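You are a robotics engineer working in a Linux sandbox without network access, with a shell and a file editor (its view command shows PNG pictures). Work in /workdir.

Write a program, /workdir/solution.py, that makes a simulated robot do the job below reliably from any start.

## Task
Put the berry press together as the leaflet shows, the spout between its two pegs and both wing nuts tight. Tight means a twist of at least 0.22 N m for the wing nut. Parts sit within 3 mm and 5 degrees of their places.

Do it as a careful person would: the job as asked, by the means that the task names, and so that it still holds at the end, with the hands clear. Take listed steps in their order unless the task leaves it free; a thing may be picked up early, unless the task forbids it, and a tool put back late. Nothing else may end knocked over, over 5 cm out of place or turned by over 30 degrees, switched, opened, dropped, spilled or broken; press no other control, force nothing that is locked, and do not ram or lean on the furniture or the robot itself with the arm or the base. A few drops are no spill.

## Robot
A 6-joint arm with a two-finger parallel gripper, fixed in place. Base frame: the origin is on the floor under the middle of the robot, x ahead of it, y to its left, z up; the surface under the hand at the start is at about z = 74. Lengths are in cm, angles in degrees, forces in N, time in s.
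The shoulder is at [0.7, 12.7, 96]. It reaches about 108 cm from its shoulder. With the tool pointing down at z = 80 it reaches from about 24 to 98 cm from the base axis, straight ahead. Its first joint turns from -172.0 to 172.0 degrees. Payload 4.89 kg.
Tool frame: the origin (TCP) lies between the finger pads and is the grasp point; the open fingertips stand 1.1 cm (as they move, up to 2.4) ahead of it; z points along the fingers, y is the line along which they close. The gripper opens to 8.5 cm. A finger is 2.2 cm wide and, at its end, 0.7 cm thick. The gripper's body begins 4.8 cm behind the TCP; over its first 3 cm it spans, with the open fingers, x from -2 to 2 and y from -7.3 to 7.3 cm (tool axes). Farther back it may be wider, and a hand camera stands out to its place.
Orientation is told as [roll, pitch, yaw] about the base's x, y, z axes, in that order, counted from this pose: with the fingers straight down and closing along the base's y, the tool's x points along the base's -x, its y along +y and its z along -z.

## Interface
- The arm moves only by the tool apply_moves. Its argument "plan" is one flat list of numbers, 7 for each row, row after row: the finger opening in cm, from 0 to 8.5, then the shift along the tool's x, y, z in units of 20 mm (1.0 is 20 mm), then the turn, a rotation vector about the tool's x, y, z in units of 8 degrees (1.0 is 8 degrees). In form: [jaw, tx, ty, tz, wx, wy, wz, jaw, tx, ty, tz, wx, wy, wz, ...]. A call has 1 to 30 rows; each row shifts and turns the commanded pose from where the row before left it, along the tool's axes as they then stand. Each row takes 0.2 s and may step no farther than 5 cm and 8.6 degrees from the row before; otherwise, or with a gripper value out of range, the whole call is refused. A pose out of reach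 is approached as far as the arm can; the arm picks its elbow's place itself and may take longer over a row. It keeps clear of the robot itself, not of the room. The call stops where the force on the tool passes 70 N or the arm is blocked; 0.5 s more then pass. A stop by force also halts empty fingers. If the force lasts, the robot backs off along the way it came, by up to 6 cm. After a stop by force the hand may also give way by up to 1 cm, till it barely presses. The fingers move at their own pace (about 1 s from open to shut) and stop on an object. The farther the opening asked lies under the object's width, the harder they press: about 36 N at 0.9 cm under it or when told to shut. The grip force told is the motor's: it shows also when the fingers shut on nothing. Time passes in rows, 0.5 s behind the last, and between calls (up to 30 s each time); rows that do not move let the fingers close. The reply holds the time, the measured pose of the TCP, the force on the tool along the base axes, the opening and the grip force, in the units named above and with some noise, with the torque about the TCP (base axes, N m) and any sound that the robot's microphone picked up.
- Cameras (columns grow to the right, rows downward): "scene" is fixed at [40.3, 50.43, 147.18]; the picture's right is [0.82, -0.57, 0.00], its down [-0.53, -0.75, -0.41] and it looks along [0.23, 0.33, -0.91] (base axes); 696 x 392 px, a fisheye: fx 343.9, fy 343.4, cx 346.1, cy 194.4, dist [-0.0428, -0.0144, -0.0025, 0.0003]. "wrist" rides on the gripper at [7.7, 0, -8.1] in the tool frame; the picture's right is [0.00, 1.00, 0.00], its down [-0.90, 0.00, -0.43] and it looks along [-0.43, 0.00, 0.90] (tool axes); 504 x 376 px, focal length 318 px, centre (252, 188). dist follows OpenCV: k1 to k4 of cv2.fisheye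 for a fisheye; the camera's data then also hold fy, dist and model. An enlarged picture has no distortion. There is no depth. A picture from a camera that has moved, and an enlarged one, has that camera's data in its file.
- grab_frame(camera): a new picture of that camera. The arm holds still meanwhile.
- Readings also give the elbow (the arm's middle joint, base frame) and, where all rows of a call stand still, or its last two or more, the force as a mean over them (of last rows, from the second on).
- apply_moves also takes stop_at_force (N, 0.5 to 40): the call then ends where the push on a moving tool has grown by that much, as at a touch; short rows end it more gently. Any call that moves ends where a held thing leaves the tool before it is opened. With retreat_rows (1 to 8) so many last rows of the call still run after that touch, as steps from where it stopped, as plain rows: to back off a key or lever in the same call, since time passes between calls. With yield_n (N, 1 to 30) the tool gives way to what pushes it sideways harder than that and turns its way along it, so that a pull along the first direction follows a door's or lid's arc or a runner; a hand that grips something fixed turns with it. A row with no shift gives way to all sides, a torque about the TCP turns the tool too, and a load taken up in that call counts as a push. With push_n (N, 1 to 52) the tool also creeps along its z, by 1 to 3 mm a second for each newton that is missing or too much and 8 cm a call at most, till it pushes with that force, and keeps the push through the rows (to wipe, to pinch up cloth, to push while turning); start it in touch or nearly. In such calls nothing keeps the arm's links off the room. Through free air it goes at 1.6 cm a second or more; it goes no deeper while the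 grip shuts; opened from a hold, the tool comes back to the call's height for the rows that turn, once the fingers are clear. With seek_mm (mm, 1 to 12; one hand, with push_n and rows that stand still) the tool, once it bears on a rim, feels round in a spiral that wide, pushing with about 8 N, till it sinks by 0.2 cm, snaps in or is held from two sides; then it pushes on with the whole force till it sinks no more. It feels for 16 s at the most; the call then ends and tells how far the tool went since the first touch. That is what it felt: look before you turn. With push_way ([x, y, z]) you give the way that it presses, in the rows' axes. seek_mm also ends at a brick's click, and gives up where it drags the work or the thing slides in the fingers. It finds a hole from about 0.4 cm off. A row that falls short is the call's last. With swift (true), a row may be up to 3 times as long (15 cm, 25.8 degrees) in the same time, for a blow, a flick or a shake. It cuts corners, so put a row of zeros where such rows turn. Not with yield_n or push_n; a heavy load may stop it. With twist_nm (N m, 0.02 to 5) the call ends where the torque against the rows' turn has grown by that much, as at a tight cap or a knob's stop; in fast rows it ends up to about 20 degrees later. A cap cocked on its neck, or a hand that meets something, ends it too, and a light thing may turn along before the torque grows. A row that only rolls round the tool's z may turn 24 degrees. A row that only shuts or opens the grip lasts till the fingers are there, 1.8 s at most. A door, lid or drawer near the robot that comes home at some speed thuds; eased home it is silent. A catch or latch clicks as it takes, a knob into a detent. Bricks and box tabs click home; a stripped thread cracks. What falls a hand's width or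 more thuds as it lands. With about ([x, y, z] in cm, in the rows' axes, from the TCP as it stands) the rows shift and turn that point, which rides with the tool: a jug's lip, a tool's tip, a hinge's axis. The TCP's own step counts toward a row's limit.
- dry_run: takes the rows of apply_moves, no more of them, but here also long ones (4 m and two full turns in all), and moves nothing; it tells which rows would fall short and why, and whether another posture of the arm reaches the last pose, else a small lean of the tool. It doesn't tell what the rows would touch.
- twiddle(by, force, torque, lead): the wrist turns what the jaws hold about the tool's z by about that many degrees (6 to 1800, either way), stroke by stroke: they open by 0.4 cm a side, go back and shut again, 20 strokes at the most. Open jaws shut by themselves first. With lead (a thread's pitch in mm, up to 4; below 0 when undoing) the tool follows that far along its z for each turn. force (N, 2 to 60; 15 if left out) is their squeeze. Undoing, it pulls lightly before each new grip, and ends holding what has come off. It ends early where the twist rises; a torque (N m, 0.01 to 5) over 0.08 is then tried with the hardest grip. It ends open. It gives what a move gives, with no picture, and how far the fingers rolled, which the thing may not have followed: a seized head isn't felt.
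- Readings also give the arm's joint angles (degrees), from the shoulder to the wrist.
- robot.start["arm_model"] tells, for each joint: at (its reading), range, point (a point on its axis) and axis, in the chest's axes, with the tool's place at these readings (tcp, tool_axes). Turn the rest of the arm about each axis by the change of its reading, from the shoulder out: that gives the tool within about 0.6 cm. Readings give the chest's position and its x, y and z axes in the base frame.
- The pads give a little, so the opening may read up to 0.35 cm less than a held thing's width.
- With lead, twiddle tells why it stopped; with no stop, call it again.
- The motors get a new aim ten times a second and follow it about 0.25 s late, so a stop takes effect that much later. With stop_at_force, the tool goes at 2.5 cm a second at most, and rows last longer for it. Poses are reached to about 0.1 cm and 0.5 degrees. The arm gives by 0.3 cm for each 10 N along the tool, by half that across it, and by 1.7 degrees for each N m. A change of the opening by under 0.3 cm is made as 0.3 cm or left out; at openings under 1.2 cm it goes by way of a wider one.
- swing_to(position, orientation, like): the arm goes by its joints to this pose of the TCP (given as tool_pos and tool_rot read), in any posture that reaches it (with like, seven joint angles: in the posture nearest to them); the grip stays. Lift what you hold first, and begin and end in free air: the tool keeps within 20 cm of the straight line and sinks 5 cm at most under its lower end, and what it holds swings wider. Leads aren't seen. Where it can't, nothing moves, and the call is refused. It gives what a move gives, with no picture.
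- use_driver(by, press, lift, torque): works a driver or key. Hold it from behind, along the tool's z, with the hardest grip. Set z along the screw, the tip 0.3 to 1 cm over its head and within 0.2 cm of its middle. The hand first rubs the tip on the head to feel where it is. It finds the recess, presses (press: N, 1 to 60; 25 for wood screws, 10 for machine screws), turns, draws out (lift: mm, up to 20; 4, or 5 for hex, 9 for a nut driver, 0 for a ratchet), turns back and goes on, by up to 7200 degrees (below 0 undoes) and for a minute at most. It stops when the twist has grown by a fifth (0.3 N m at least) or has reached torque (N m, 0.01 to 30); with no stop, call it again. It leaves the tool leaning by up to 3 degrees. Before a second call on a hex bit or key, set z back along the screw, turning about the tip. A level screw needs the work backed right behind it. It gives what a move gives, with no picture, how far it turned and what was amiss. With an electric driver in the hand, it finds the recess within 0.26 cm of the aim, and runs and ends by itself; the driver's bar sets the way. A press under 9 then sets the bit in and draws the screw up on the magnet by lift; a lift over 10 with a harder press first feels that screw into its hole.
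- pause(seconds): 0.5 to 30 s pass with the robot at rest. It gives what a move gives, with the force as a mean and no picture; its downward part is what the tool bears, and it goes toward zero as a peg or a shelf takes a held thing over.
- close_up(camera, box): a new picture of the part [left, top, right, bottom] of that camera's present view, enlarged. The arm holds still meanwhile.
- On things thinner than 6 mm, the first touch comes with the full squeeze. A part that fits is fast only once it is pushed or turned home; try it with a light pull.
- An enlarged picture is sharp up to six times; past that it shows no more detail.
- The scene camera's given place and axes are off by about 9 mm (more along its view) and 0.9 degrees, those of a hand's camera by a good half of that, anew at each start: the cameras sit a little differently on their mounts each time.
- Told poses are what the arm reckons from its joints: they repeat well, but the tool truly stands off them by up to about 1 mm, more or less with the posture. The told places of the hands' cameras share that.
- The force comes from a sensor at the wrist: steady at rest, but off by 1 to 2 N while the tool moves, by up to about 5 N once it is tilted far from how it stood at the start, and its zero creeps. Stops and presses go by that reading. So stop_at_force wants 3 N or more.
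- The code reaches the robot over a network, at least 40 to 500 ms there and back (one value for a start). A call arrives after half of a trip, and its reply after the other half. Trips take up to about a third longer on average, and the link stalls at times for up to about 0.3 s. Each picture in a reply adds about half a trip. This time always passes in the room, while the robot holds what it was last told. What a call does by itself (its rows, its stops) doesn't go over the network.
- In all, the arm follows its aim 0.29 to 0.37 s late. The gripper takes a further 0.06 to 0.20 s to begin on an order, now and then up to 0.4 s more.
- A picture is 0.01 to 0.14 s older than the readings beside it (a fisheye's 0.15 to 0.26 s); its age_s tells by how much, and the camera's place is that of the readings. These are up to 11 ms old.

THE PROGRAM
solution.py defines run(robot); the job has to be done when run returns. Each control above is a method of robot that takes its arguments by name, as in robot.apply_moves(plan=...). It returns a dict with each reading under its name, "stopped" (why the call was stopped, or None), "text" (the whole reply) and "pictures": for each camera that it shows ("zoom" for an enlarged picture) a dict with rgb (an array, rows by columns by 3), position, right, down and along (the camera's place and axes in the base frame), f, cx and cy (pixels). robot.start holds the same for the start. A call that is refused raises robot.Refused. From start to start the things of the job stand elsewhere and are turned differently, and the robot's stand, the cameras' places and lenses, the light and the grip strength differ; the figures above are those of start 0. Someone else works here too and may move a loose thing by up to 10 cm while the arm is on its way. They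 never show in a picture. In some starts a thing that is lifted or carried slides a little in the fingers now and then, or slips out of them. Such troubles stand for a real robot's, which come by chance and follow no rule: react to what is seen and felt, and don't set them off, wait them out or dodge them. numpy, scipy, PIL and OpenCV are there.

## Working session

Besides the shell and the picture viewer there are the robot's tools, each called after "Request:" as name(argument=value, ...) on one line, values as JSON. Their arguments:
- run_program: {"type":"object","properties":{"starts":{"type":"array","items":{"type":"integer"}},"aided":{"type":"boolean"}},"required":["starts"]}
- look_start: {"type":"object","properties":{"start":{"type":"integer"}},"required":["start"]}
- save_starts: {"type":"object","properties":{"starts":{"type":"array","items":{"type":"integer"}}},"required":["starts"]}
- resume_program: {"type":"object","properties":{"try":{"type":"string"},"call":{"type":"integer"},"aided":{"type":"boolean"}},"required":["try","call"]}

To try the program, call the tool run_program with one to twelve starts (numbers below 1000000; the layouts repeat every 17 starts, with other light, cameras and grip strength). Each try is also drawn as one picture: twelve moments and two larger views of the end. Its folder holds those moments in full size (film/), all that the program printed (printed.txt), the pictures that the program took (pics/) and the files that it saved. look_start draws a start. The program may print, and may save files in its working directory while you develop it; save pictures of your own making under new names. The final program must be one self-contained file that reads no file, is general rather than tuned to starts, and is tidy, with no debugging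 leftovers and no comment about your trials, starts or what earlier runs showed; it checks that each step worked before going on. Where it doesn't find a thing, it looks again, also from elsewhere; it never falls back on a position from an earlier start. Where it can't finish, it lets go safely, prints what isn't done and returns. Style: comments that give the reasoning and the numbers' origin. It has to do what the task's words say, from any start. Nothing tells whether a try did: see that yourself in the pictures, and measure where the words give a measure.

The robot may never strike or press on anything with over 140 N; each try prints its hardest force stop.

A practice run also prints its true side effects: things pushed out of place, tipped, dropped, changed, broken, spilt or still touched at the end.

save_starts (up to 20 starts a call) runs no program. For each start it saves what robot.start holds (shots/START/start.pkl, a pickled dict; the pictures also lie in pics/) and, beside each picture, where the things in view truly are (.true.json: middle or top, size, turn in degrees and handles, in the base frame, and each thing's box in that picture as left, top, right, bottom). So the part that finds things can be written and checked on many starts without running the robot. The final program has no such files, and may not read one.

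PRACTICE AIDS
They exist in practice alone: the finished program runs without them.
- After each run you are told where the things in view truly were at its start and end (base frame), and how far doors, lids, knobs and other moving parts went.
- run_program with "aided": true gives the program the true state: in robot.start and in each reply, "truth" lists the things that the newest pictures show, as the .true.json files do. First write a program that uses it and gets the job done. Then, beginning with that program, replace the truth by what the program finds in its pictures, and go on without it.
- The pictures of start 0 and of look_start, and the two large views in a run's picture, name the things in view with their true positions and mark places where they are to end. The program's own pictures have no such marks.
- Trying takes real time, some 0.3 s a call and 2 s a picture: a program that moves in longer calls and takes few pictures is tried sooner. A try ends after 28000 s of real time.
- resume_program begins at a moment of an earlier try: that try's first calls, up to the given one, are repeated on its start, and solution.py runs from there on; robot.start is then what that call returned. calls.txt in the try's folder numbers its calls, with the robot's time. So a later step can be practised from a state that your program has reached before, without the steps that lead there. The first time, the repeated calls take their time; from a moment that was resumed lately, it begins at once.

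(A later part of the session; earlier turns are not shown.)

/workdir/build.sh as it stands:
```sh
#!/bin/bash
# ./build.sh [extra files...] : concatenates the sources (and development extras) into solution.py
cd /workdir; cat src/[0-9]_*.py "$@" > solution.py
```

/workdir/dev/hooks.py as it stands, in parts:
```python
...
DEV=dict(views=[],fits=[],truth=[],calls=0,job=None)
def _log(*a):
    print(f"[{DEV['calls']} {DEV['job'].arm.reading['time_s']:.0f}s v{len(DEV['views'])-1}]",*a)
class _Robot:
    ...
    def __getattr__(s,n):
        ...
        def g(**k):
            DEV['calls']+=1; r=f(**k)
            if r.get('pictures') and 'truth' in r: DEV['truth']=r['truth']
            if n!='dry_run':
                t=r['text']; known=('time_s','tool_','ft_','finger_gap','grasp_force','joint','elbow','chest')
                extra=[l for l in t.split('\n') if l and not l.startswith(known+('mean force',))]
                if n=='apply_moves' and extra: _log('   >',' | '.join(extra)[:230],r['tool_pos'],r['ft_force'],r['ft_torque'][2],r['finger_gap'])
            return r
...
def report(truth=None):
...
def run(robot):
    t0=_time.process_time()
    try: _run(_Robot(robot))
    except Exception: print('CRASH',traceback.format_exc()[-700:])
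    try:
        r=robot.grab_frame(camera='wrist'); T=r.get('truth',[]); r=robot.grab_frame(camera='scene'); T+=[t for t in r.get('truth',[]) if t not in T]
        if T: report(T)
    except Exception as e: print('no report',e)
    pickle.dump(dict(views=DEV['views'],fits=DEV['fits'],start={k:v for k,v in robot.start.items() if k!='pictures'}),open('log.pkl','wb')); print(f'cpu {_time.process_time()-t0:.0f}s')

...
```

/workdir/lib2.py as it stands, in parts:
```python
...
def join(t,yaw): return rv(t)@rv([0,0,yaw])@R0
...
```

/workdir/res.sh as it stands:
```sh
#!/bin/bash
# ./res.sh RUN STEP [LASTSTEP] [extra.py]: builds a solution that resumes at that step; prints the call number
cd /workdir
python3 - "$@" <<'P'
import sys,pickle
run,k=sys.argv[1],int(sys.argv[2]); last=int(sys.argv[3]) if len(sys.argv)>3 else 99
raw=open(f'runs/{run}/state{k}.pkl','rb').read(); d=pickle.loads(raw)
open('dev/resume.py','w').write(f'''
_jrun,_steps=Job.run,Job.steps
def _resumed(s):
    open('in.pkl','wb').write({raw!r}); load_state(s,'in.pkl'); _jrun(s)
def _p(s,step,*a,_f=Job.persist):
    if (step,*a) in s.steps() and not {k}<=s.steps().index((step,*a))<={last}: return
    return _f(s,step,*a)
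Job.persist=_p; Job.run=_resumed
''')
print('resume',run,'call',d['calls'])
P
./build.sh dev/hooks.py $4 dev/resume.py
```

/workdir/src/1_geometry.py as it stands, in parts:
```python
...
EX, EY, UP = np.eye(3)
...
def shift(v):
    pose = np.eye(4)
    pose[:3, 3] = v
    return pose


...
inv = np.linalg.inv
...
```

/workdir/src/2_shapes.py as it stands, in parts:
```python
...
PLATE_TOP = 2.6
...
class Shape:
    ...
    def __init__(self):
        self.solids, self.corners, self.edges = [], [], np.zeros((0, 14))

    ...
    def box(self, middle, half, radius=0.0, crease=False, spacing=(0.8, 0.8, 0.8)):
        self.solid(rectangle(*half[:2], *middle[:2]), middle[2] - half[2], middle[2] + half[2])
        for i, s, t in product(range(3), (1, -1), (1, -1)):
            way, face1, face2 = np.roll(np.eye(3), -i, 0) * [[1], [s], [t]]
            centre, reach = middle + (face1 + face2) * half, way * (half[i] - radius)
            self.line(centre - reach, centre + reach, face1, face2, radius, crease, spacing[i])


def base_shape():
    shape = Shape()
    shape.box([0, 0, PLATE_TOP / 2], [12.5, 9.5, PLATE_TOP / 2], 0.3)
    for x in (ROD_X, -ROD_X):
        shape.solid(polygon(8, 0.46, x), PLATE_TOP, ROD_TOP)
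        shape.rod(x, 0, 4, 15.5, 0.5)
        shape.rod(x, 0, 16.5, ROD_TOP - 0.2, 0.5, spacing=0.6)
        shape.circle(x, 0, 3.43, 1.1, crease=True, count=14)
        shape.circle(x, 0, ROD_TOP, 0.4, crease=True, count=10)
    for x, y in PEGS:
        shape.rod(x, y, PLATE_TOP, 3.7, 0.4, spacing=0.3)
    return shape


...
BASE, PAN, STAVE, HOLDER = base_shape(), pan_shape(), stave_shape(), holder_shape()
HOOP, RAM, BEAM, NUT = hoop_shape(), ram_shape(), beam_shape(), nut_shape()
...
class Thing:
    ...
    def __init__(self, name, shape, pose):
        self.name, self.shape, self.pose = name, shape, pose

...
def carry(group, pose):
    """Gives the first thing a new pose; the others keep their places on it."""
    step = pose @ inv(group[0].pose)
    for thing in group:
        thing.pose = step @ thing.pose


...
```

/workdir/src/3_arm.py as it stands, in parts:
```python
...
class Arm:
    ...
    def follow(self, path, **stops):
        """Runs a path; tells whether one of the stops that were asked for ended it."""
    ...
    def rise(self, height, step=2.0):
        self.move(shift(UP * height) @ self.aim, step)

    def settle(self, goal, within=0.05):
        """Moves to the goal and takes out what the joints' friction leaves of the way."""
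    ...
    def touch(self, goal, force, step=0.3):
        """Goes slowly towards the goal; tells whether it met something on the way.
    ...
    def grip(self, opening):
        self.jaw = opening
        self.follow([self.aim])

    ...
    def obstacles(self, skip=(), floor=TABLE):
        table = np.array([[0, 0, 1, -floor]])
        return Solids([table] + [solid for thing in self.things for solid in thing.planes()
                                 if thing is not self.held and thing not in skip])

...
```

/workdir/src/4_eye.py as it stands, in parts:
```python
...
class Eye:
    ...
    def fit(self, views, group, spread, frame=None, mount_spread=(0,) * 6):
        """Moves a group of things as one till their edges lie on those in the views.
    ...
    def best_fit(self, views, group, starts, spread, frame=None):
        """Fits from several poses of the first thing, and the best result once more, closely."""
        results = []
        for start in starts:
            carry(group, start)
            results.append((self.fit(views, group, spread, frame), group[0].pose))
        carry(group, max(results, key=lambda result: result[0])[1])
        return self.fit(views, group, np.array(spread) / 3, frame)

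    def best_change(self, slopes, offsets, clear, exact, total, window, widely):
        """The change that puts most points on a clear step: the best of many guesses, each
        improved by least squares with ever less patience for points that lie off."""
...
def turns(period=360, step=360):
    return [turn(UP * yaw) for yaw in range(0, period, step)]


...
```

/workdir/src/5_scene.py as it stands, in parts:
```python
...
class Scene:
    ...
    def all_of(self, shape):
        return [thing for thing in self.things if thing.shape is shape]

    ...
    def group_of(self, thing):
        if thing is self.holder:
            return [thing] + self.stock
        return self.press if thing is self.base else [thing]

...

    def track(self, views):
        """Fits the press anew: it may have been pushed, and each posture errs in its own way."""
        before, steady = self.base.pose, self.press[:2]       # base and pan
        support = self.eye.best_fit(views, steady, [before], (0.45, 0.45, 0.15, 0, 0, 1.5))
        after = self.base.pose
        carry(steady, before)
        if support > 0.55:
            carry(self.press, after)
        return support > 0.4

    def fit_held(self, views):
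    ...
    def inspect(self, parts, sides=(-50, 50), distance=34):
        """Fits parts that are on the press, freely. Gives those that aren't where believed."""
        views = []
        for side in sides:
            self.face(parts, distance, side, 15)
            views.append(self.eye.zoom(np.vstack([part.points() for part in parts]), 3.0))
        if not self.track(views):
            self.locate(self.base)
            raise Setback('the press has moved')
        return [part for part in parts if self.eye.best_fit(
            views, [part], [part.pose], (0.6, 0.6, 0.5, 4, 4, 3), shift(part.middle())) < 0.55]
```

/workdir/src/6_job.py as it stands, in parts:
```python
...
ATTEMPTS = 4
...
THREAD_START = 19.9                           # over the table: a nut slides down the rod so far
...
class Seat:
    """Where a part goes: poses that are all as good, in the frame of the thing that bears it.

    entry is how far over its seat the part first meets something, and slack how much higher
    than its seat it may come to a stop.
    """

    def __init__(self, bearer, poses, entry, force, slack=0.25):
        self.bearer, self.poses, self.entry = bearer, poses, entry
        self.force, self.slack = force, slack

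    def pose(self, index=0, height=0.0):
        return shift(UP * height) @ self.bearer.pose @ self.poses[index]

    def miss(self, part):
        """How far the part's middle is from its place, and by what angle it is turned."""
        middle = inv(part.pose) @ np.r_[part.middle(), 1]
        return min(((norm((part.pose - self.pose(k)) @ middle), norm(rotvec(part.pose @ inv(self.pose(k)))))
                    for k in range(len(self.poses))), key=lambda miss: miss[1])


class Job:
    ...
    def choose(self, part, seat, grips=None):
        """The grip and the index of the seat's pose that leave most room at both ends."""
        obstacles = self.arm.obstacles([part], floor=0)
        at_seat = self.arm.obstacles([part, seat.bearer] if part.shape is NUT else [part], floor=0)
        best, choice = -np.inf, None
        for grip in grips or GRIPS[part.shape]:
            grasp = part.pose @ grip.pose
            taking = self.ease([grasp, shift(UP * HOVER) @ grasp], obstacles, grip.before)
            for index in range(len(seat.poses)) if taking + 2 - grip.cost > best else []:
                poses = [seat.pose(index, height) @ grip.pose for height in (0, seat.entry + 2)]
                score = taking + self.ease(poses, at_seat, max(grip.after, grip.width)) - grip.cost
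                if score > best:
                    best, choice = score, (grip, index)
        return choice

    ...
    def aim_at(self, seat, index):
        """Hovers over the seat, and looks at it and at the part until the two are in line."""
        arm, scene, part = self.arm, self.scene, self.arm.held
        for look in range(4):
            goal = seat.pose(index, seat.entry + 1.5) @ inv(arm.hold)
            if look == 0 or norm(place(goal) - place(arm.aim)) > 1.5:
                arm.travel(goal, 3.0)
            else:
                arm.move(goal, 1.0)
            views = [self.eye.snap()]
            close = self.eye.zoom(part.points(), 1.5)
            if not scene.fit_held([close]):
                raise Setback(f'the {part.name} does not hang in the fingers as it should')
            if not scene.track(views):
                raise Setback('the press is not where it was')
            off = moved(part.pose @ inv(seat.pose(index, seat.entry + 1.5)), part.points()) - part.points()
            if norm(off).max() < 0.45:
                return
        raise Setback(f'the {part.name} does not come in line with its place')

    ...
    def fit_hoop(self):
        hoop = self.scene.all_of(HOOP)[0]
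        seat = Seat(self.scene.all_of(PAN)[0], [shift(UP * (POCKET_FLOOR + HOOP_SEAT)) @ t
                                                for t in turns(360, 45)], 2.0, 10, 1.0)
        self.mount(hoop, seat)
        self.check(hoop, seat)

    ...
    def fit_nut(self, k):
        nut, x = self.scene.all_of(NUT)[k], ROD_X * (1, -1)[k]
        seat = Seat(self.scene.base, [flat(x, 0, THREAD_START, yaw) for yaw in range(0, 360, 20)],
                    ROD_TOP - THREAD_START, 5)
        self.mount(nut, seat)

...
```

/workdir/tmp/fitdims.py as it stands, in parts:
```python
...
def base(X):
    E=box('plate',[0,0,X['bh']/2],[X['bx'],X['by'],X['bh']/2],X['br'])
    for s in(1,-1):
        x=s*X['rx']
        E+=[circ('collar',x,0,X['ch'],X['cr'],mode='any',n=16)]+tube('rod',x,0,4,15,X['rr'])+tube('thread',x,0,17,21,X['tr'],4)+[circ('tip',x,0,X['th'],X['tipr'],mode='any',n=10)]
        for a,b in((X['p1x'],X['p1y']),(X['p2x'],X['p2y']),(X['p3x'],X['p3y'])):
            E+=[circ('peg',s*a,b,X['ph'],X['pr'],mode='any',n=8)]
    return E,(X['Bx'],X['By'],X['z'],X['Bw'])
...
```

View /workdir/tmp/m.png

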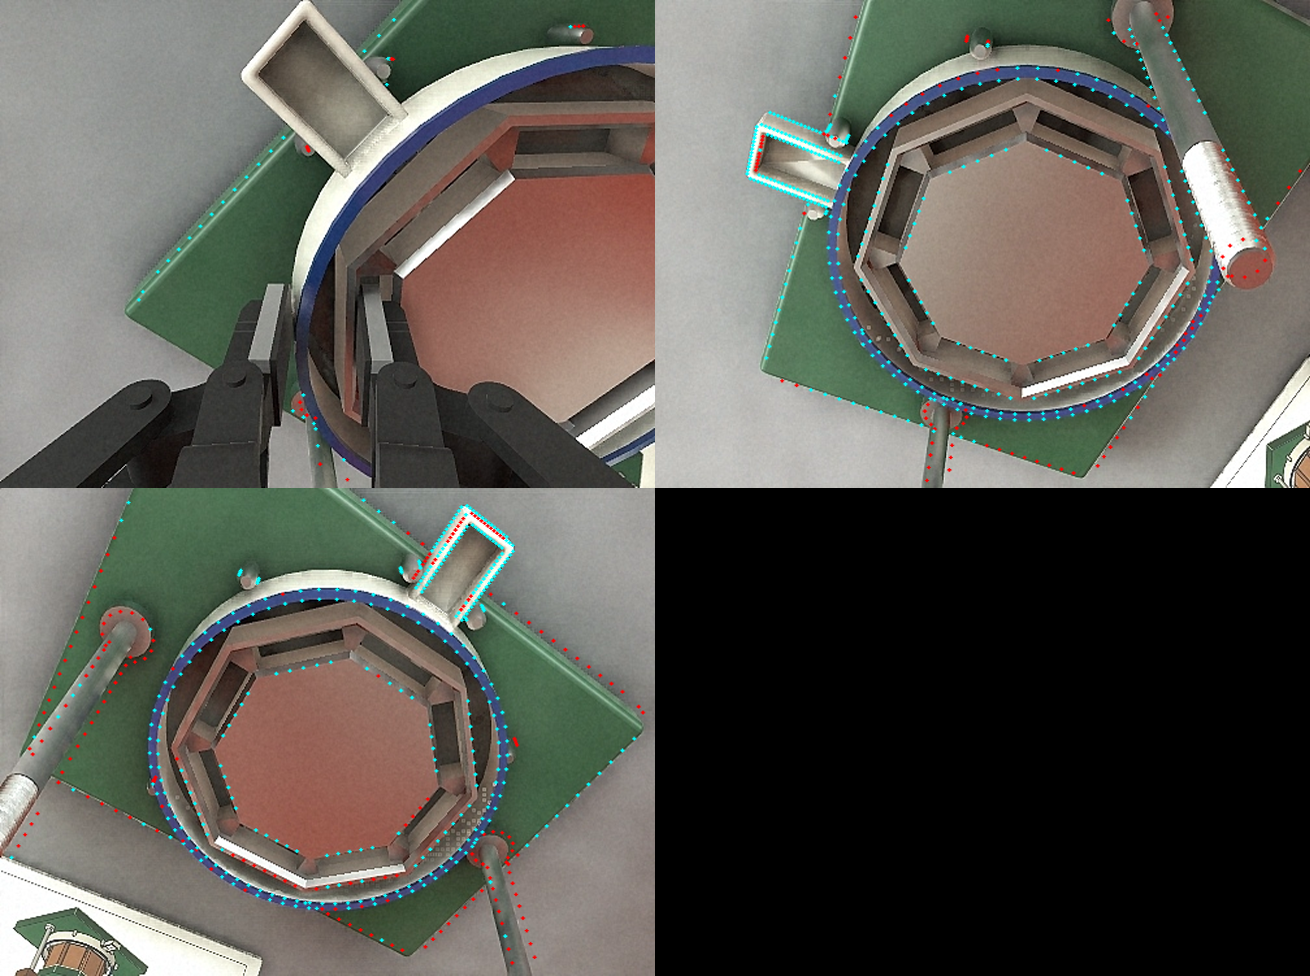

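```bash
cd /workdir && python3 - <<'E'
def sub(f,a,b):
    s=open(f).read(); assert s.count(a)==1,(f,a,s.count(a)); open(f,'w').write(s.replace(a,b))
sub('src/2_shapes.py','''    shape.box([0, 0, PLATE_TOP / 2], [12.5, 9.5, PLATE_TOP / 2], 0.3)
''','''    shape.box([0, 0, PLATE_TOP / 2], [12.5, 9.5, PLATE_TOP / 2], 0.3)
    shape.edges = shape.edges[shape.edges[:, 2] > 0]     # its shadow blurs the plate's foot
''')
sub('src/4_eye.py','''        """Fits from several poses of the first thing, and the best result once more, closely."""
        results = []
        for start in starts:
            carry(group, start)
            results.append((self.fit(views, group, spread, frame), group[0].pose))
''','''        """Fits from several poses of the first thing, and the best result once more, closely.

        A highlight beside an edge can pass for it, so staying near the first pose gets a bonus.
        """
        carry(group, starts[0])
        results = [(self.fit(views, group, np.array(spread) / 3, frame) + 0.05, group[0].pose)]
        for start in starts:
            carry(group, start)
            results.append((self.fit(views, group, spread, frame), group[0].pose))
''')
sub('src/5_scene.py','''    def track(self, views):
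        """Fits the press anew: it may have been pushed, and each posture errs in its own way."""
        before, steady = self.base.pose, self.press[:2]       # base and pan
        support = self.eye.best_fit(views, steady, [before], (0.45, 0.45, 0.15, 0, 0, 1.5))
        after = self.base.pose
        carry(steady, before)
        if support > 0.55:
            carry(self.press, after)
        return support > 0.4
''','''    def track(self, views, bearer):
        """Fits the base, the pan or the holder anew, and moves all that goes with it: it may
        have been pushed, and each posture of the arm errs in its own way."""
        before = bearer.pose
        support = self.eye.best_fit(views, [bearer], [before], (0.45, 0.45, 0.15, 0, 0, 1.5))
        after, bearer.pose = bearer.pose, before
        if support > 0.6:
            group = self.press if bearer in self.press else self.group_of(bearer)
            carry(sorted(group, key=lambda thing: thing is not bearer), after)
        return support > 0.35
''')
sub('src/5_scene.py','''        if not self.track(views):
''','''        if not self.track(views, self.base):
''')
sub('src/6_job.py','''            if not scene.track(views):
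''','''            if not scene.track(views, seat.bearer):
''')
sub('src/6_job.py','''    def __init__(self, bearer, poses, entry, force, slack=0.25):
        self.bearer, self.poses, self.entry = bearer, poses, entry
        self.force, self.slack = force, slack
''','''    def __init__(self, bearer, poses, entry, force, slack=0.25, brushed=()):
        self.bearer, self.poses, self.entry = bearer, poses, entry
        self.force, self.slack, self.brushed = force, slack, list(brushed)
''')
sub('src/6_job.py','''    than its seat it may come to a stop.
''','''    than its seat it may come to a stop. The fingers may come close to the things in brushed.
''')
sub('src/6_job.py','''        at_seat = self.arm.obstacles([part, seat.bearer] if part.shape is NUT else [part], floor=0)
''','''        at_seat = self.arm.obstacles([part] + seat.brushed, floor=0)
''')
sub('src/6_job.py','''for t in turns(360, 45)], 2.0, 10, 1.0)''','''for t in turns(360, 45)], 2.0, 10, 1.9, self.scene.all_of(STAVE))''')
sub('src/6_job.py','''ROD_TOP - THREAD_START, 5)''','''ROD_TOP - THREAD_START, 5, brushed=[self.scene.base])''')
E
./res.sh 045_start1 10 10
```

```text
resume 045_start1 call 268
```

Request:
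resume_program(try="045_start1", call=268, aided=true)

```text
start 1: the program ran to its end; ended at 485 s after 36 calls; force stops 0; side effects: none; picture: runs/046_start1/film.png
truly, at the start (base frame, cm): juice pan middle [56.1, -51.0, 75.4], turned -91.0 degrees; press stave middle [54.8, 9.1, 80.3], turned -31.0 degrees; press stave middle [52.3, 4.8, 80.3], turned -31.0 degrees; press stave middle [49.7, 0.5, 80.3], turned -31.0 degrees; press stave middle [47.2, -3.8, 80.3], turned -31.0 degrees; press stave middle [60.7, 5.7, 80.3], turned -31.0 degrees; press stave middle [58.1, 1.4, 80.3], turned -31.0 degrees; press stave middle [55.6, -2.9, 80.3], turned -31.0 degrees; press stave middle [53.0, -7.2, 80.3], turned -31.0 degrees; basket hoop middle [82.9, -2.0, 75.1], turned -20.0 degrees; press ram middle [83.8, 15.7, 80.0], turned 17.0 degrees; press beam middle [60.8, -63.8, 75.1], turned 2.0 degrees; wing nut middle [52.1, -75.9, 75.2], turned 32.0 degrees; stave holder middle [53.9, 1.0, 75.4], turned -121.0 degrees
truly, at the end (base frame, cm): juice pan middle [57.7, -28.5, 78.0], turned -90.0 degrees; press stave middle [54.1, -28.4, 82.5], turned 90.0 degrees; press stave middle [55.8, -24.8, 82.5], turned 45.0 degrees; press stave middle [63.5, -32.5, 82.5], turned -135.0 degrees; press stave middle [59.5, -23.0, 82.5], turned -1.0 degrees; press stave middle [55.5, -32.4, 82.5], turned -45.0 degrees; press stave middle [63.5, -24.5, 82.5], turned -45.0 degrees; press stave middle [65.2, -28.5, 82.5], turned -90.0 degrees; press stave middle [59.5, -34.2, 82.5], turned 180.0 degrees; basket hoop middle [60.1, -29.1, 87.7], turned -90.0 degrees; press ram middle [83.8, 15.7, 80.0], turned 17.0 degrees; press beam middle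 [60.8, -63.8, 75.1], turned 2.0 degrees; wing nut middle [52.1, -75.9, 75.2], turned 32.0 degrees; berry press base middle [59.5, -28.5, 84.8], turned -90.0 degrees
[269 435s v0] ==== STEP 10 fit_hoop
[269 435s v0] locate hoop
[274 443s v2]   fit0 hoop 0.84 by [-0.36  0.04  0.  ] [  0.    0.  -10.6] err(-0.05,-0.05,0.05 w0.4 t0.0/0)
[274 443s v2] choose hoop
[274 443s v2]   grip w8.48 cost 0.0 at [82.9 -2.1 76.1] roll -37 seat 1
[274 443s v2] take hoop
[278 447s v3]   fit1 hoop 0.71 by [-0.    0.02  0.  ] [0. 0. 0.] err(-0.05,-0.03,0.05 w0.4 t0.0/0)
[283 456s v3] put 1
[283 456s v3] aim_at 1
[288 464s v5]   fit2 hoop 0.94 by [ 0.02 -0.05 -0.27] [ 0.3  0.1 -0. ] err(-0.04,0.00,0.16 w-0.3 t0.3/0)
[288 464s v5]   fit3 pan 0.83 by [-0.11  0.07  0.01] [-0.   0.  -0.2] err(-0.08,-0.07,0.12 w-0.3 t0.2/0)
[288 464s v5]   load [0.5, -0.1, -1.5] 0.0 8.48
[292 467s v5]    > stopped in row 10: the force on the tool changed by as much as was asked; the commanded pose now lies on the row's line, as far along as the tool got [59.4, -28.44, 88.5] [-0.5, -0.8, 0.3] -0.02 8.48
[295 474s v5] inspect
[302 484s v7]   fit4 base 0.62 by [ 0.08 -0.09 -0.01] [ 0.  -0.   0.1] err(-0.01,-0.06,0.07 w-0.2 t0.0/0)
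[302 484s v7]   fit5 hoop 0.86 by [ 0.66 -0.66  0.42] [ 4.6  3.  -0.2] err(0.03,-0.10,-0.03 w-0.4 t5.3/6)
[302 484s v7] TRUE hoop(0.54,0.61,0.48 w0 t6) pan(-0.05,0.01,-0.09 w0 t0) s0(-0.06,0.03,-0.1 t0) s135(0.00,0.06,-0.1 t0) s180(-0.14,0.02,-0.1 t3) s225(-0.43,-0.02,-0.1 t6) s270(-0.31,-0.14,-0.1 t3) s315(-0.16,-0.09,-0.1 t1) s45(-0.08,0.07,-0.1 t0) s90(0.01,0.08,-0.1 t0)
hoop: 1.02 cm and 5.5 degrees from its place
[302 484s v7] TRUE hoop(0.54,0.61,0.48 w0 t6) pan(-0.05,0.01,-0.09 w0 t0) s0(-0.06,0.03,-0.1 t0) s135(0.00,0.06,-0.1 t0) s180(-0.14,0.02,-0.1 t3) s225(-0.43,-0.02,-0.1 t6) s270(-0.31,-0.14,-0.1 t3) s315(-0.16,-0.09,-0.1 t1) s45(-0.08,0.07,-0.1 t0) s90(0.01,0.08,-0.1 t0)
cpu 2s
```

```bash
cd /workdir && cat > dev/exp.py <<'E'
def st(s,tag):
    arm=s.arm; T=arm.robot.grab_frame(camera='wrist')['truth']; r=arm.reading
    print('EXP',tag,r['tool_pos'],'gap',r['finger_gap'],r['grasp_force'],r['ft_force']); report(T)
def put(s,seat,index):
    arm,part=s.arm,s.arm.held
    s.aim_at(seat,index)
    arm.settle(seat.pose(index, seat.entry + 0.4) @ inv(arm.hold))
    arm.touch(seat.pose(index, -0.35) @ inv(arm.hold), 4); st(s,'4N'); arm.held=None
    for k in range(6):
        arm.follow([shift(-UP*.2*j)@arm.aim for j in (.5,1,1)]); st(s,f'down {k}')
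        if abs(arm.reading['ft_force'][2])>35: break
    arm.follow([shift(UP*.2*j)@arm.aim for j in (1,2,2)]); st(s,'eased')
    arm.grip(7); st(s,'7'); arm.rise(4); st(s,'up')
Job.put=put
E
./res.sh 045_start1 10 10 dev/exp.py
```

```text
resume 045_start1 call 268
```

Request:
resume_program(try="045_start1", call=268, aided=true)

```text
start 1: the program ran to its end; ended at 698 s after 227 calls; force stops 0; side effects: none; picture: runs/047_start1/film.png
truly, at the start (base frame, cm): juice pan middle [56.1, -51.0, 75.4], turned -91.0 degrees; press stave middle [54.8, 9.1, 80.3], turned -31.0 degrees; press stave middle [52.3, 4.8, 80.3], turned -31.0 degrees; press stave middle [49.7, 0.5, 80.3], turned -31.0 degrees; press stave middle [47.2, -3.8, 80.3], turned -31.0 degrees; press stave middle [60.7, 5.7, 80.3], turned -31.0 degrees; press stave middle [58.1, 1.4, 80.3], turned -31.0 degrees; press stave middle [55.6, -2.9, 80.3], turned -31.0 degrees; press stave middle [53.0, -7.2, 80.3], turned -31.0 degrees; basket hoop middle [82.9, -2.0, 75.1], turned -20.0 degrees; press ram middle [83.8, 15.7, 80.0], turned 17.0 degrees; press beam middle [60.8, -63.8, 75.1], turned 2.0 degrees; wing nut middle [52.1, -75.9, 75.2], turned 32.0 degrees; stave holder middle [53.9, 1.0, 75.4], turned -121.0 degrees
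truly, at the end (base frame, cm): juice pan middle [57.7, -28.4, 78.0], turned -90.0 degrees; press stave middle [53.8, -28.4, 82.5], turned 90.0 degrees; press stave middle [55.4, -24.4, 82.5], turned 45.0 degrees; press stave middle [63.3, -32.2, 82.5], turned -135.0 degrees; press stave middle [59.5, -22.7, 82.5], turned -1.0 degrees; press stave middle [55.4, -32.4, 82.5], turned -45.0 degrees; press stave middle [63.3, -24.5, 82.6], turned -45.0 degrees; press stave middle [64.8, -28.3, 82.6], turned -90.0 degrees; press stave middle [59.5, -33.9, 82.5], turned 179.0 degrees; basket hoop middle [58.5, -28.2, 87.6], turned -90.0 degrees; press ram middle [83.8, 15.7, 80.0], turned 17.0 degrees; press beam middle [60.8, -63.8, 75.1], turned 2.0 degrees; wing nut middle [52.1, -75.9, 75.2], turned 32.0 degrees; berry press base middle [59.5, -28.5, 84.8], turned -90.0 degrees; stave holder middle [53.9, 0.9, 75.4], turned -121.0 degrees
.11,-0.04,-0.1 t0) s270(-0.03,-0.13,-0.1 t0) s315(-0.10,-0.13,-0.1 t0) s45(-0.41,0.15,-0.1 t4) s90(-0.37,0.27,0.0 t5)
Setback: the hoop is not on the press.
[325 498s v7] recover
[327 498s v7] AROUND [('hoop', 58.5, -28.2, 87.6, -90.0, 5), ('pan', 57.7, -28.4, 78.0, -90.0, 0), ('stave', 53.8, -28.4, 82.5, 90.0, 0), ('stave', 55.4, -32.4, 82.5, -45.0, 0), ('stave', 55.4, -24.4, 82.5, 45.0, 0), ('stave', 59.5, -33.9, 82.5, 179.0, 3), ('stave', 63.3, -32.2, 82.5, -135.0, 4), ('stave', 64.8, -28.3, 82.6, -90.0, 5)]
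[327 498s v7] locate hoop
Setback: the hoop is not to be found.
[381 564s v24] recover
[383 564s v24] AROUND [('hoop', 58.5, -28.2, 87.6, -90.0, 5), ('pan', 57.7, -28.4, 78.0, -90.0, 0), ('stave', 53.8, -28.4, 82.5, 90.0, 0), ('stave', 55.4, -32.4, 82.5, -45.0, 0), ('stave', 55.4, -24.4, 82.5, 45.0, 0), ('stave', 59.5, -33.9, 82.5, 179.0, 3), ('stave', 59.5, -22.7, 82.5, -1.0, 0), ('stave', 63.3, -32.2, 82.5, -135.0, 4), ('stave', 64.8, -28.3, 82.6, -90.0, 5)]
[383 564s v24] locate hoop
Setback: the hoop is not to be found.
[437 631s v41] recover
[439 631s v41] AROUND [('hoop', 58.5, -28.2, 87.6, -90.0, 5), ('pan', 57.7, -28.4, 78.0, -90.0, 0), ('stave', 53.8, -28.4, 82.5, 90.0, 0), ('stave', 55.4, -32.4, 82.5, -45.0, 0), ('stave', 55.4, -24.4, 82.5, 45.0, 0), ('stave', 59.5, -33.9, 82.5, 179.0, 3), ('stave', 59.5, -22.7, 82.5, -1.0, 0), ('stave', 63.3, -32.2, 82.5, -135.0, 4), ('stave', 64.8, -28.3, 82.6, -90.0, 5)]
[439 631s v41] locate hoop
Setback: the hoop is not to be found.
CRASH st
    return step(*arguments)
  File "solution.py", line 1342, in fit_hoop
    self.mount(hoop, seat)
    ~~~~~~~~~~^^^^^^^^^^^^
  File "solution.py", line 1307, in mount
    self.find(part)
    ~~~~~~~~~^^^^^^
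  File "solution.py", line 1303, in find
    self.scene.locate(subject)
    ~~~~~~~~~~~~~~~~~^^^^^^^^^
  File "solution.py", line 1500, in g
    _log(name,*[getattr(x,'name',x) for x in a if isinstance(x,(Thing,int,float))]); r=f(s,*a,**k)
                                                                                       ~^^^^^^^^^^
  File "solution.py", line 1098, in locate
    raise Setback(f'the {thing.name} is not to be found')
<run_path>.Setback: the hoop is not to be found

[493 698s v58] TRUE hoop(-0.35,-0.97,0.38 w0 t5) pan(-0.15,0.03,-0.09 w0 t0) s0(-0.35,0.05,-0.1 t3) s135(-0.12,0.17,0.0 t3) s180(0.15,-0.02,-0.1 t0) s225(0.11,-0.04,-0.1 t0) s270(-0.03,-0.13,-0.1 t0) s315(-0.10,-0.13,-0.1 t0) s45(-0.41,0.15,-0.1 t4) s90(-0.37,0.27,0.0 t5)
cpu 6s
```

```bash
cd /workdir && grep -E "EXP|TRUE|>" runs/047_start1/printed.txt | head -26 | sed -E 's/pan\([^)]*\)//; s/s[0-9]+\([^)]* t0\)//g' | cut -c1-200
```

```text
[298 473s v5]    > stopped in row 6: the force on the tool changed by as much as was asked; the commanded pose now lies on the row's line, as far along as the tool got [59.35, -28.44, 89.6] [0.1, -0.4
[299 474s v5]    > stopped in row 3: the force on the tool changed by as much as was asked; the commanded pose now lies on the row's line, as far along as the tool got [59.34, -28.37, 89.5] [0.5, 0.0,
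EXP 4N [59.34, -28.37, 89.5] gap 8.4 0.0 [0.5, 0.0, -2.2]
[300 476s v5] TRUE hoop(0.13,-0.05,1.47 w-1 t0)         
EXP down 0 [59.36, -28.4, 89.45] gap 8.48 0.2 [1.1, -1.0, 0.9]
[302 477s v5] TRUE hoop(0.13,0.05,1.47 w-1 t0)     s225(-0.10,0.01,-0.1 t1)    
EXP down 1 [59.32, -28.33, 89.23] gap 8.52 0.1 [-0.9, 0.1, 2.9]
[304 478s v5] TRUE hoop(0.13,-0.15,1.37 w0 t1)         s90(-0.05,-0.11,-0.1 t1)
EXP down 2 [59.32, -28.35, 89.05] gap 8.52 0.2 [-1.5, 0.0, 3.5]
[306 480s v5] TRUE hoop(0.13,-0.15,1.17 w-1 t1)         s90(0.05,-0.11,-0.1 t1)
EXP down 3 [59.39, -28.43, 88.84] gap 8.48 0.1 [1.7, -1.8, 2.6]
[308 481s v5] TRUE hoop(0.13,-0.05,1.07 w-1 t2)    s180(-0.03,-0.03,-0.1 t1) s225(-0.03,-0.06,-0.1 t1)    
EXP down 4 [59.28, -28.36, 88.71] gap 8.52 0.0 [-1.0, -0.2, 3.8]
[310 483s v5] TRUE hoop(0.13,-0.15,0.97 w-1 t2)   s135(-0.03,-0.03,-0.1 t1)      s90(0.05,-0.01,-0.1 t1)
EXP down 5 [59.28, -28.41, 88.53] gap 8.56 0.0 [-0.7, -0.5, 5.4]
[312 484s v5] TRUE hoop(0.13,-0.05,0.87 w-1 t2)       s315(-0.06,-0.06,-0.1 t1)  s90(0.05,-0.01,-0.1 t1)
EXP eased [59.29, -28.38, 88.69] gap 8.4 0.1 [0.1, -0.2, -1.6]
[314 485s v5] TRUE hoop(0.03,-0.05,0.97 w-1 t1)         s90(0.05,-0.01,0.0 t1)
EXP 7 [59.28, -28.39, 88.71] gap 7.0 0.1 [-0.6, -0.6, 0.4]
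[316 487s v5] TRUE hoop(-0.06,-0.75,0.47 w-1 t4)  s0(-0.07,0.08,-0.1 t1) s135(-0.17,-0.03,-0.1 t2)     s45(-0.20,0.11,-0.1 t3) s90(-0.25,0.09,-0.1 t4)
EXP up [59.36, -28.38, 92.74] gap 7.0 0.0 [-0.1, -0.3, -0.1]
[318 488s v5] TRUE hoop(-0.26,-0.95,0.37 w0 t5)  s0(-0.27,0.08,-0.1 t3) s135(-0.17,0.11,0.0 t3)     s45(-0.34,0.11,-0.1 t4) s90(-0.35,0.19,0.0 t5)
[325 498s v7] TRUE hoop(-0.35,-0.97,0.38 w0 t5)  s0(-0.35,0.05,-0.1 t3) s135(-0.12,0.17,0.0 t3)     s45(-0.41,0.15,-0.1 t4) s90(-0.37,0.27,0.0 t5)
<run_path>.Setback: the hoop is not to be found
[493 698s v58] TRUE hoop(-0.35,-0.97,0.38 w0 t5)  s0(-0.35,0.05,-0.1 t3) s135(-0.12,0.17,0.0 t3)     s45(-0.41,0.15,-0.1 t4) s90(-0.37,0.27,0.0 t5)
```

```bash
cd /workdir && python3 - <<'E'
def sub(f,a,b):
    s=open(f).read(); assert s.count(a)==1,(f,a,s.count(a)); open(f,'w').write(s.replace(a,b))
sub('dev/hooks.py','''def _log(*a):
    print(''','''import builtins
_F=open('dev.txt','w',buffering=1)
def print(*a): builtins.print(*a,file=_F)
def _log(*a):
    print(''')
sub('dev/hooks.py','''print('CRASH',traceback.format_exc()[-700:])''','''print('CRASH',traceback.format_exc()[-900:]); builtins.print('CRASH',traceback.format_exc()[-120:])''')
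sub('dev/hooks.py','''' | '.join(extra)[:230]''','''' | '.join(extra).replace("; the commanded pose now lies on the row's line, as far along as the tool got",'').replace('the force on the tool changed by as much as was asked','FORCE').replace('; the commanded pose is now the measured one','')[:230]''')
sub('dev/exp.py','for k in range(6):','for k in range(12):')
sub('dev/exp.py','Job.put=put','Job.put=put; ATTEMPTS=1')
E
cat > ex.sh <<'E'
#!/bin/bash
# ./ex.sh RUN : experiment lines, compact
grep -E "EXP|TRUE|>|Setback|CRASH|Error${2:+|$2}" /workdir/runs/$1/dev.txt | sed -E 's/pan\([^)]*\)//; s/s[0-9]+\([^)]* t0\)//g; s/ +/ /g; s/^\[[^]]*\] TRUE/     /' | cut -c1-210
E
chmod +x ex.sh
./res.sh 045_start1 10 10 dev/exp.py
```

```text
resume 045_start1 call 268
```

Request:
resume_program(try="045_start1", call=268, aided=true)

```text
start 1: the program ran to its end; ended at 508 s after 71 calls; force stops 0; side effects: none; picture: runs/048_start1/film.png
truly, at the start (base frame, cm): juice pan middle [56.1, -51.0, 75.4], turned -91.0 degrees; press stave middle [54.8, 9.1, 80.3], turned -31.0 degrees; press stave middle [52.3, 4.8, 80.3], turned -31.0 degrees; press stave middle [49.7, 0.5, 80.3], turned -31.0 degrees; press stave middle [47.2, -3.8, 80.3], turned -31.0 degrees; press stave middle [60.7, 5.7, 80.3], turned -31.0 degrees; press stave middle [58.1, 1.4, 80.3], turned -31.0 degrees; press stave middle [55.6, -2.9, 80.3], turned -31.0 degrees; press stave middle [53.0, -7.2, 80.3], turned -31.0 degrees; basket hoop middle [82.9, -2.0, 75.1], turned -20.0 degrees; press ram middle [83.8, 15.7, 80.0], turned 17.0 degrees; press beam middle [60.8, -63.8, 75.1], turned 2.0 degrees; wing nut middle [52.1, -75.9, 75.2], turned 32.0 degrees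; stave holder middle [53.9, 1.0, 75.4], turned -121.0 degrees
truly, at the end (base frame, cm): juice pan middle [57.7, -28.4, 78.0], turned -90.0 degrees; press stave middle [53.8, -28.4, 82.5], turned 90.0 degrees; press stave middle [55.5, -24.4, 82.5], turned 45.0 degrees; press stave middle [63.6, -32.5, 82.5], turned -136.0 degrees; press stave middle [59.5, -23.0, 82.5], turned 0.0 degrees; press stave middle [55.5, -32.3, 82.5], turned -45.0 degrees; press stave middle [63.4, -24.6, 82.5], turned -45.0 degrees; press stave middle [65.1, -28.5, 82.5], turned -90.0 degrees; press stave middle [59.5, -34.2, 82.5], turned 180.0 degrees; basket hoop middle [59.3, -28.8, 87.2], turned -90.0 degrees; press ram middle [83.8, 15.7, 80.0], turned 17.0 degrees; press beam middle [60.8, -63.8, 75.1], turned 2.0 degrees; wing nut middle [52.1, -75.9, 75.2], turned 32.0 degrees; berry press base middle [59.5, -28.5, 84.8], turned -90.0 degrees
CRASH 17, in check
    raise Setback(f'the {part.name} is not on the press')
<run_path>.Setback: the hoop is not on the press
```

```bash
cd /workdir && ./ex.sh 048_start1
```

```text
[298 473s v5] > stopped in row 5: FORCE [59.49, -28.48, 89.66] [0.1, -0.1, -1.6] 0.01 8.4
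[299 474s v5] > stopped in row 3: FORCE [59.47, -28.53, 89.44] [0.3, -0.2, -1.4] 0.0 8.4
EXP 4N [59.47, -28.53, 89.44] gap 8.4 0.0 [0.3, -0.2, -1.4]
      hoop(0.13,-0.04,1.47 w0 t0) 
EXP down 0 [59.49, -28.56, 89.4] gap 8.48 0.0 [1.5, -1.3, 1.6]
      hoop(0.13,-0.04,1.47 w0 t0) 
EXP down 1 [59.43, -28.52, 89.19] gap 8.52 0.1 [-1.5, 0.4, 3.1]
      hoop(0.13,-0.14,1.27 w0 t1) s90(-0.04,-0.10,-0.1 t1)
EXP down 2 [59.41, -28.53, 89.05] gap 8.52 0.1 [-1.2, -0.3, 3.8]
      hoop(0.13,-0.24,1.27 w0 t1) s90(-0.04,-0.00,-0.1 t1)
EXP down 3 [59.53, -28.54, 88.85] gap 8.52 0.1 [1.8, -1.8, 3.3]
      hoop(0.13,-0.04,1.17 w0 t1) s225(-0.10,0.01,-0.1 t1) 
EXP down 4 [59.46, -28.44, 88.61] gap 8.48 0.1 [-0.7, -0.3, 2.2]
      hoop(0.03,-0.04,0.97 w0 t2) 
EXP down 5 [59.48, -28.51, 88.56] gap 8.56 0.0 [-0.9, 0.0, 5.9]
      hoop(0.13,-0.04,0.97 w0 t2) 
EXP down 6 [59.44, -28.57, 88.46] gap 8.6 0.8 [-1.9, -0.4, 8.1]
      hoop(0.03,-0.04,0.97 w0 t1) s315(-0.13,0.01,-0.1 t1) 
EXP down 7 [59.44, -28.58, 88.28] gap 8.56 0.1 [-2.6, -0.5, 9.1]
      hoop(-0.17,-0.05,0.97 w0 t1) s315(-0.27,0.01,-0.1 t3) s90(0.06,0.10,-0.1 t1)
EXP down 8 [59.46, -28.56, 88.23] gap 8.56 0.0 [0.0, -0.7, 13.1]
      hoop(-0.27,-0.05,0.97 w0 t1) s0(-0.07,0.08,-0.1 t1) s135(0.05,-0.10,-0.1 t1) s315(-0.34,-0.06,-0.1 t3) s45(-0.05,0.11,-0.1 t1) s90(0.06,0.10,-0.1 t2)
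EXP down 9 [59.51, -28.55, 88.22] gap 8.56 0.1 [-1.9, 1.6, 15.4]
      hoop(-0.47,-0.15,0.97 w-2 t1) s0(-0.17,0.08,-0.1 t2) s135(0.05,-0.10,-0.1 t1) s315(-0.42,0.01,-0.1 t4) s45(-0.20,0.11,-0.1 t2) s90(-0.05,0.20,0.0 t2)
EXP down 10 [59.47, -28.59, 88.17] gap 8.52 0.1 [-1.2, 0.4, 19.7]
      hoop(-0.47,-0.35,0.87 w-1 t2) s0(-0.17,0.08,-0.1 t2) s135(0.05,-0.10,-0.1 t1) s315(-0.42,0.01,-0.1 t4) s45(-0.27,0.04,-0.1 t3) s90(-0.05,0.20,0.0 t3)
EXP down 11 [59.44, -28.6, 88.16] gap 8.52 0.0 [-2.1, 0.7, 24.2]
      hoop(-0.57,-0.35,0.87 w-1 t3) s0(-0.27,0.08,-0.1 t2) s135(0.05,-0.10,-0.1 t1) s315(-0.42,0.01,-0.1 t4) s45(-0.27,0.04,-0.1 t3) s90(-0.15,0.20,0.0 t3)
EXP eased [59.47, -28.58, 88.21] gap 8.52 0.1 [-0.5, -0.1, 16.2]
      hoop(-0.27,-0.15,0.77 w0 t2) s0(-0.07,0.08,-0.1 t1) s135(0.05,-0.10,-0.1 t1) s180(-0.13,-0.13,-0.1 t1) s315(-0.42,0.01,-0.1 t4) s45(-0.12,0.04,-0.1 t2) s90(-0.04,-0.00,-0.1 t1)
EXP 7 [59.48, -28.46, 87.49] gap 7.0 0.1 [0.5, -0.2, 0.2]
      hoop(0.33,-0.24,-0.03 w0 t0) s135(-0.09,-0.11,-0.1 t2) s180(-0.23,-0.03,-0.1 t3) s315(-0.20,0.08,-0.1 t2) s90(-0.04,-0.00,-0.1 t1)
EXP up [59.48, -28.46, 91.51] gap 7.04 0.1 [-0.1, -0.5, 0.2]
      hoop(0.33,-0.14,-0.03 w0 t0) s135(-0.17,-0.03,-0.1 t2) s180(-0.23,-0.03,-0.1 t3) s315(-0.20,-0.06,-0.1 t2) s90(-0.04,-0.00,-0.1 t1)
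      hoop(0.23,-0.15,0.04 w-0 t0) s135(-0.10,-0.01,-0.0 t2) s180(-0.13,-0.07,-0.0 t3) s315(-0.27,-0.17,-0.0 t2) s90(-0.04,0.05,-0.0 t1)
Setback: the hoop is not on the press.
CRASH ~~~~~^^^
 raise Setback(f'the {part.name} is not on the press')
<run_path>.Setback: the hoop is not on the press
      hoop(0.23,-0.15,0.04 w-0 t0) s135(-0.10,-0.01,-0.0 t2) s180(-0.13,-0.07,-0.0 t3) s315(-0.27,-0.17,-0.0 t2) s90(-0.04,0.05,-0.0 t1)
```

```bash
cd /workdir && grep -h " fit" runs/048_start1/dev.txt runs/047_start1/printed.txt | cut -c1-150; python3 tmp/lg.py 048_start1 2 1.4 f4 f5
```

```text
[269 435s v0] ==== STEP 10 fit_hoop
[274 443s v2]   fit0 hoop 0.84 by [-0.36  0.04  0.  ] [  0.    0.  -10.7] err(-0.05,-0.05,0.05 w0.3 t0.0/0)
[278 447s v3]   fit1 hoop 0.73 by [-0.01  0.02  0.  ] [ 0.  0. -0.] err(-0.06,-0.03,0.05 w0.3 t0.0/0)
[293 468s v5]   fit2 hoop 0.93 by [ 0.02 -0.02 -0.23] [0.1 0.2 0.1] err(-0.04,-0.01,0.12 w0.0 t0.5/1)
[293 468s v5]   fit3 pan 0.87 by [-0.09  0.07  0.01] [-0.  -0.  -0.2] err(-0.05,-0.07,0.12 w-0.3 t0.2/0)
[337 507s v7]   fit4 base 0.68 by [ 0.   -0.1  -0.07] [ 0.  -0.   0.4] err(-0.06,-0.07,0.01 w0.2 t0.0/0)
[337 507s v7]   fit5 hoop 0.41 by [-0.36 -0.05 -0.75] [ 1.4  0.7 -0.1] err(-0.22,0.12,0.62 w0.1 t1.3/0)
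  File "solution.py", line 1343, in fit_hoop
[269 435s v0] ==== STEP 10 fit_hoop
[274 442s v2]   fit0 hoop 0.84 by [-0.36  0.05  0.  ] [  0.    0.  -10.6] err(-0.05,-0.05,0.05 w0.4 t0.0/0)
[278 447s v3]   fit1 hoop 0.69 by [-0. -0.  0.] [0. 0. 0.] err(-0.05,-0.05,0.05 w0.4 t0.0/0)
[293 468s v5]   fit2 hoop 0.92 by [-0.09 -0.04 -0.2 ] [0.3 0.3 0.2] err(-0.05,-0.02,0.08 w-0.1 t0.3/0)
[293 468s v5]   fit3 pan 0.86 by [-0.08  0.08  0.01] [-0.   0.  -0.2] err(-0.05,-0.06,0.13 w-0.3 t0.2/0)
[325 498s v7]   fit4 base 0.63 by [ 0.02 -0.08 -0.02] [ 0.  -0.   0.1] err(-0.03,-0.05,0.07 w-0.2 t0.0/0)
[325 498s v7]   fit5 hoop 0.45 by [-0.8   0.46 -0.54] [ 1.3  2.  -0.3] err(0.10,0.11,0.54 w-0.9 t2.3/5)
  File "solution.py", line 1342, in fit_hoop
```

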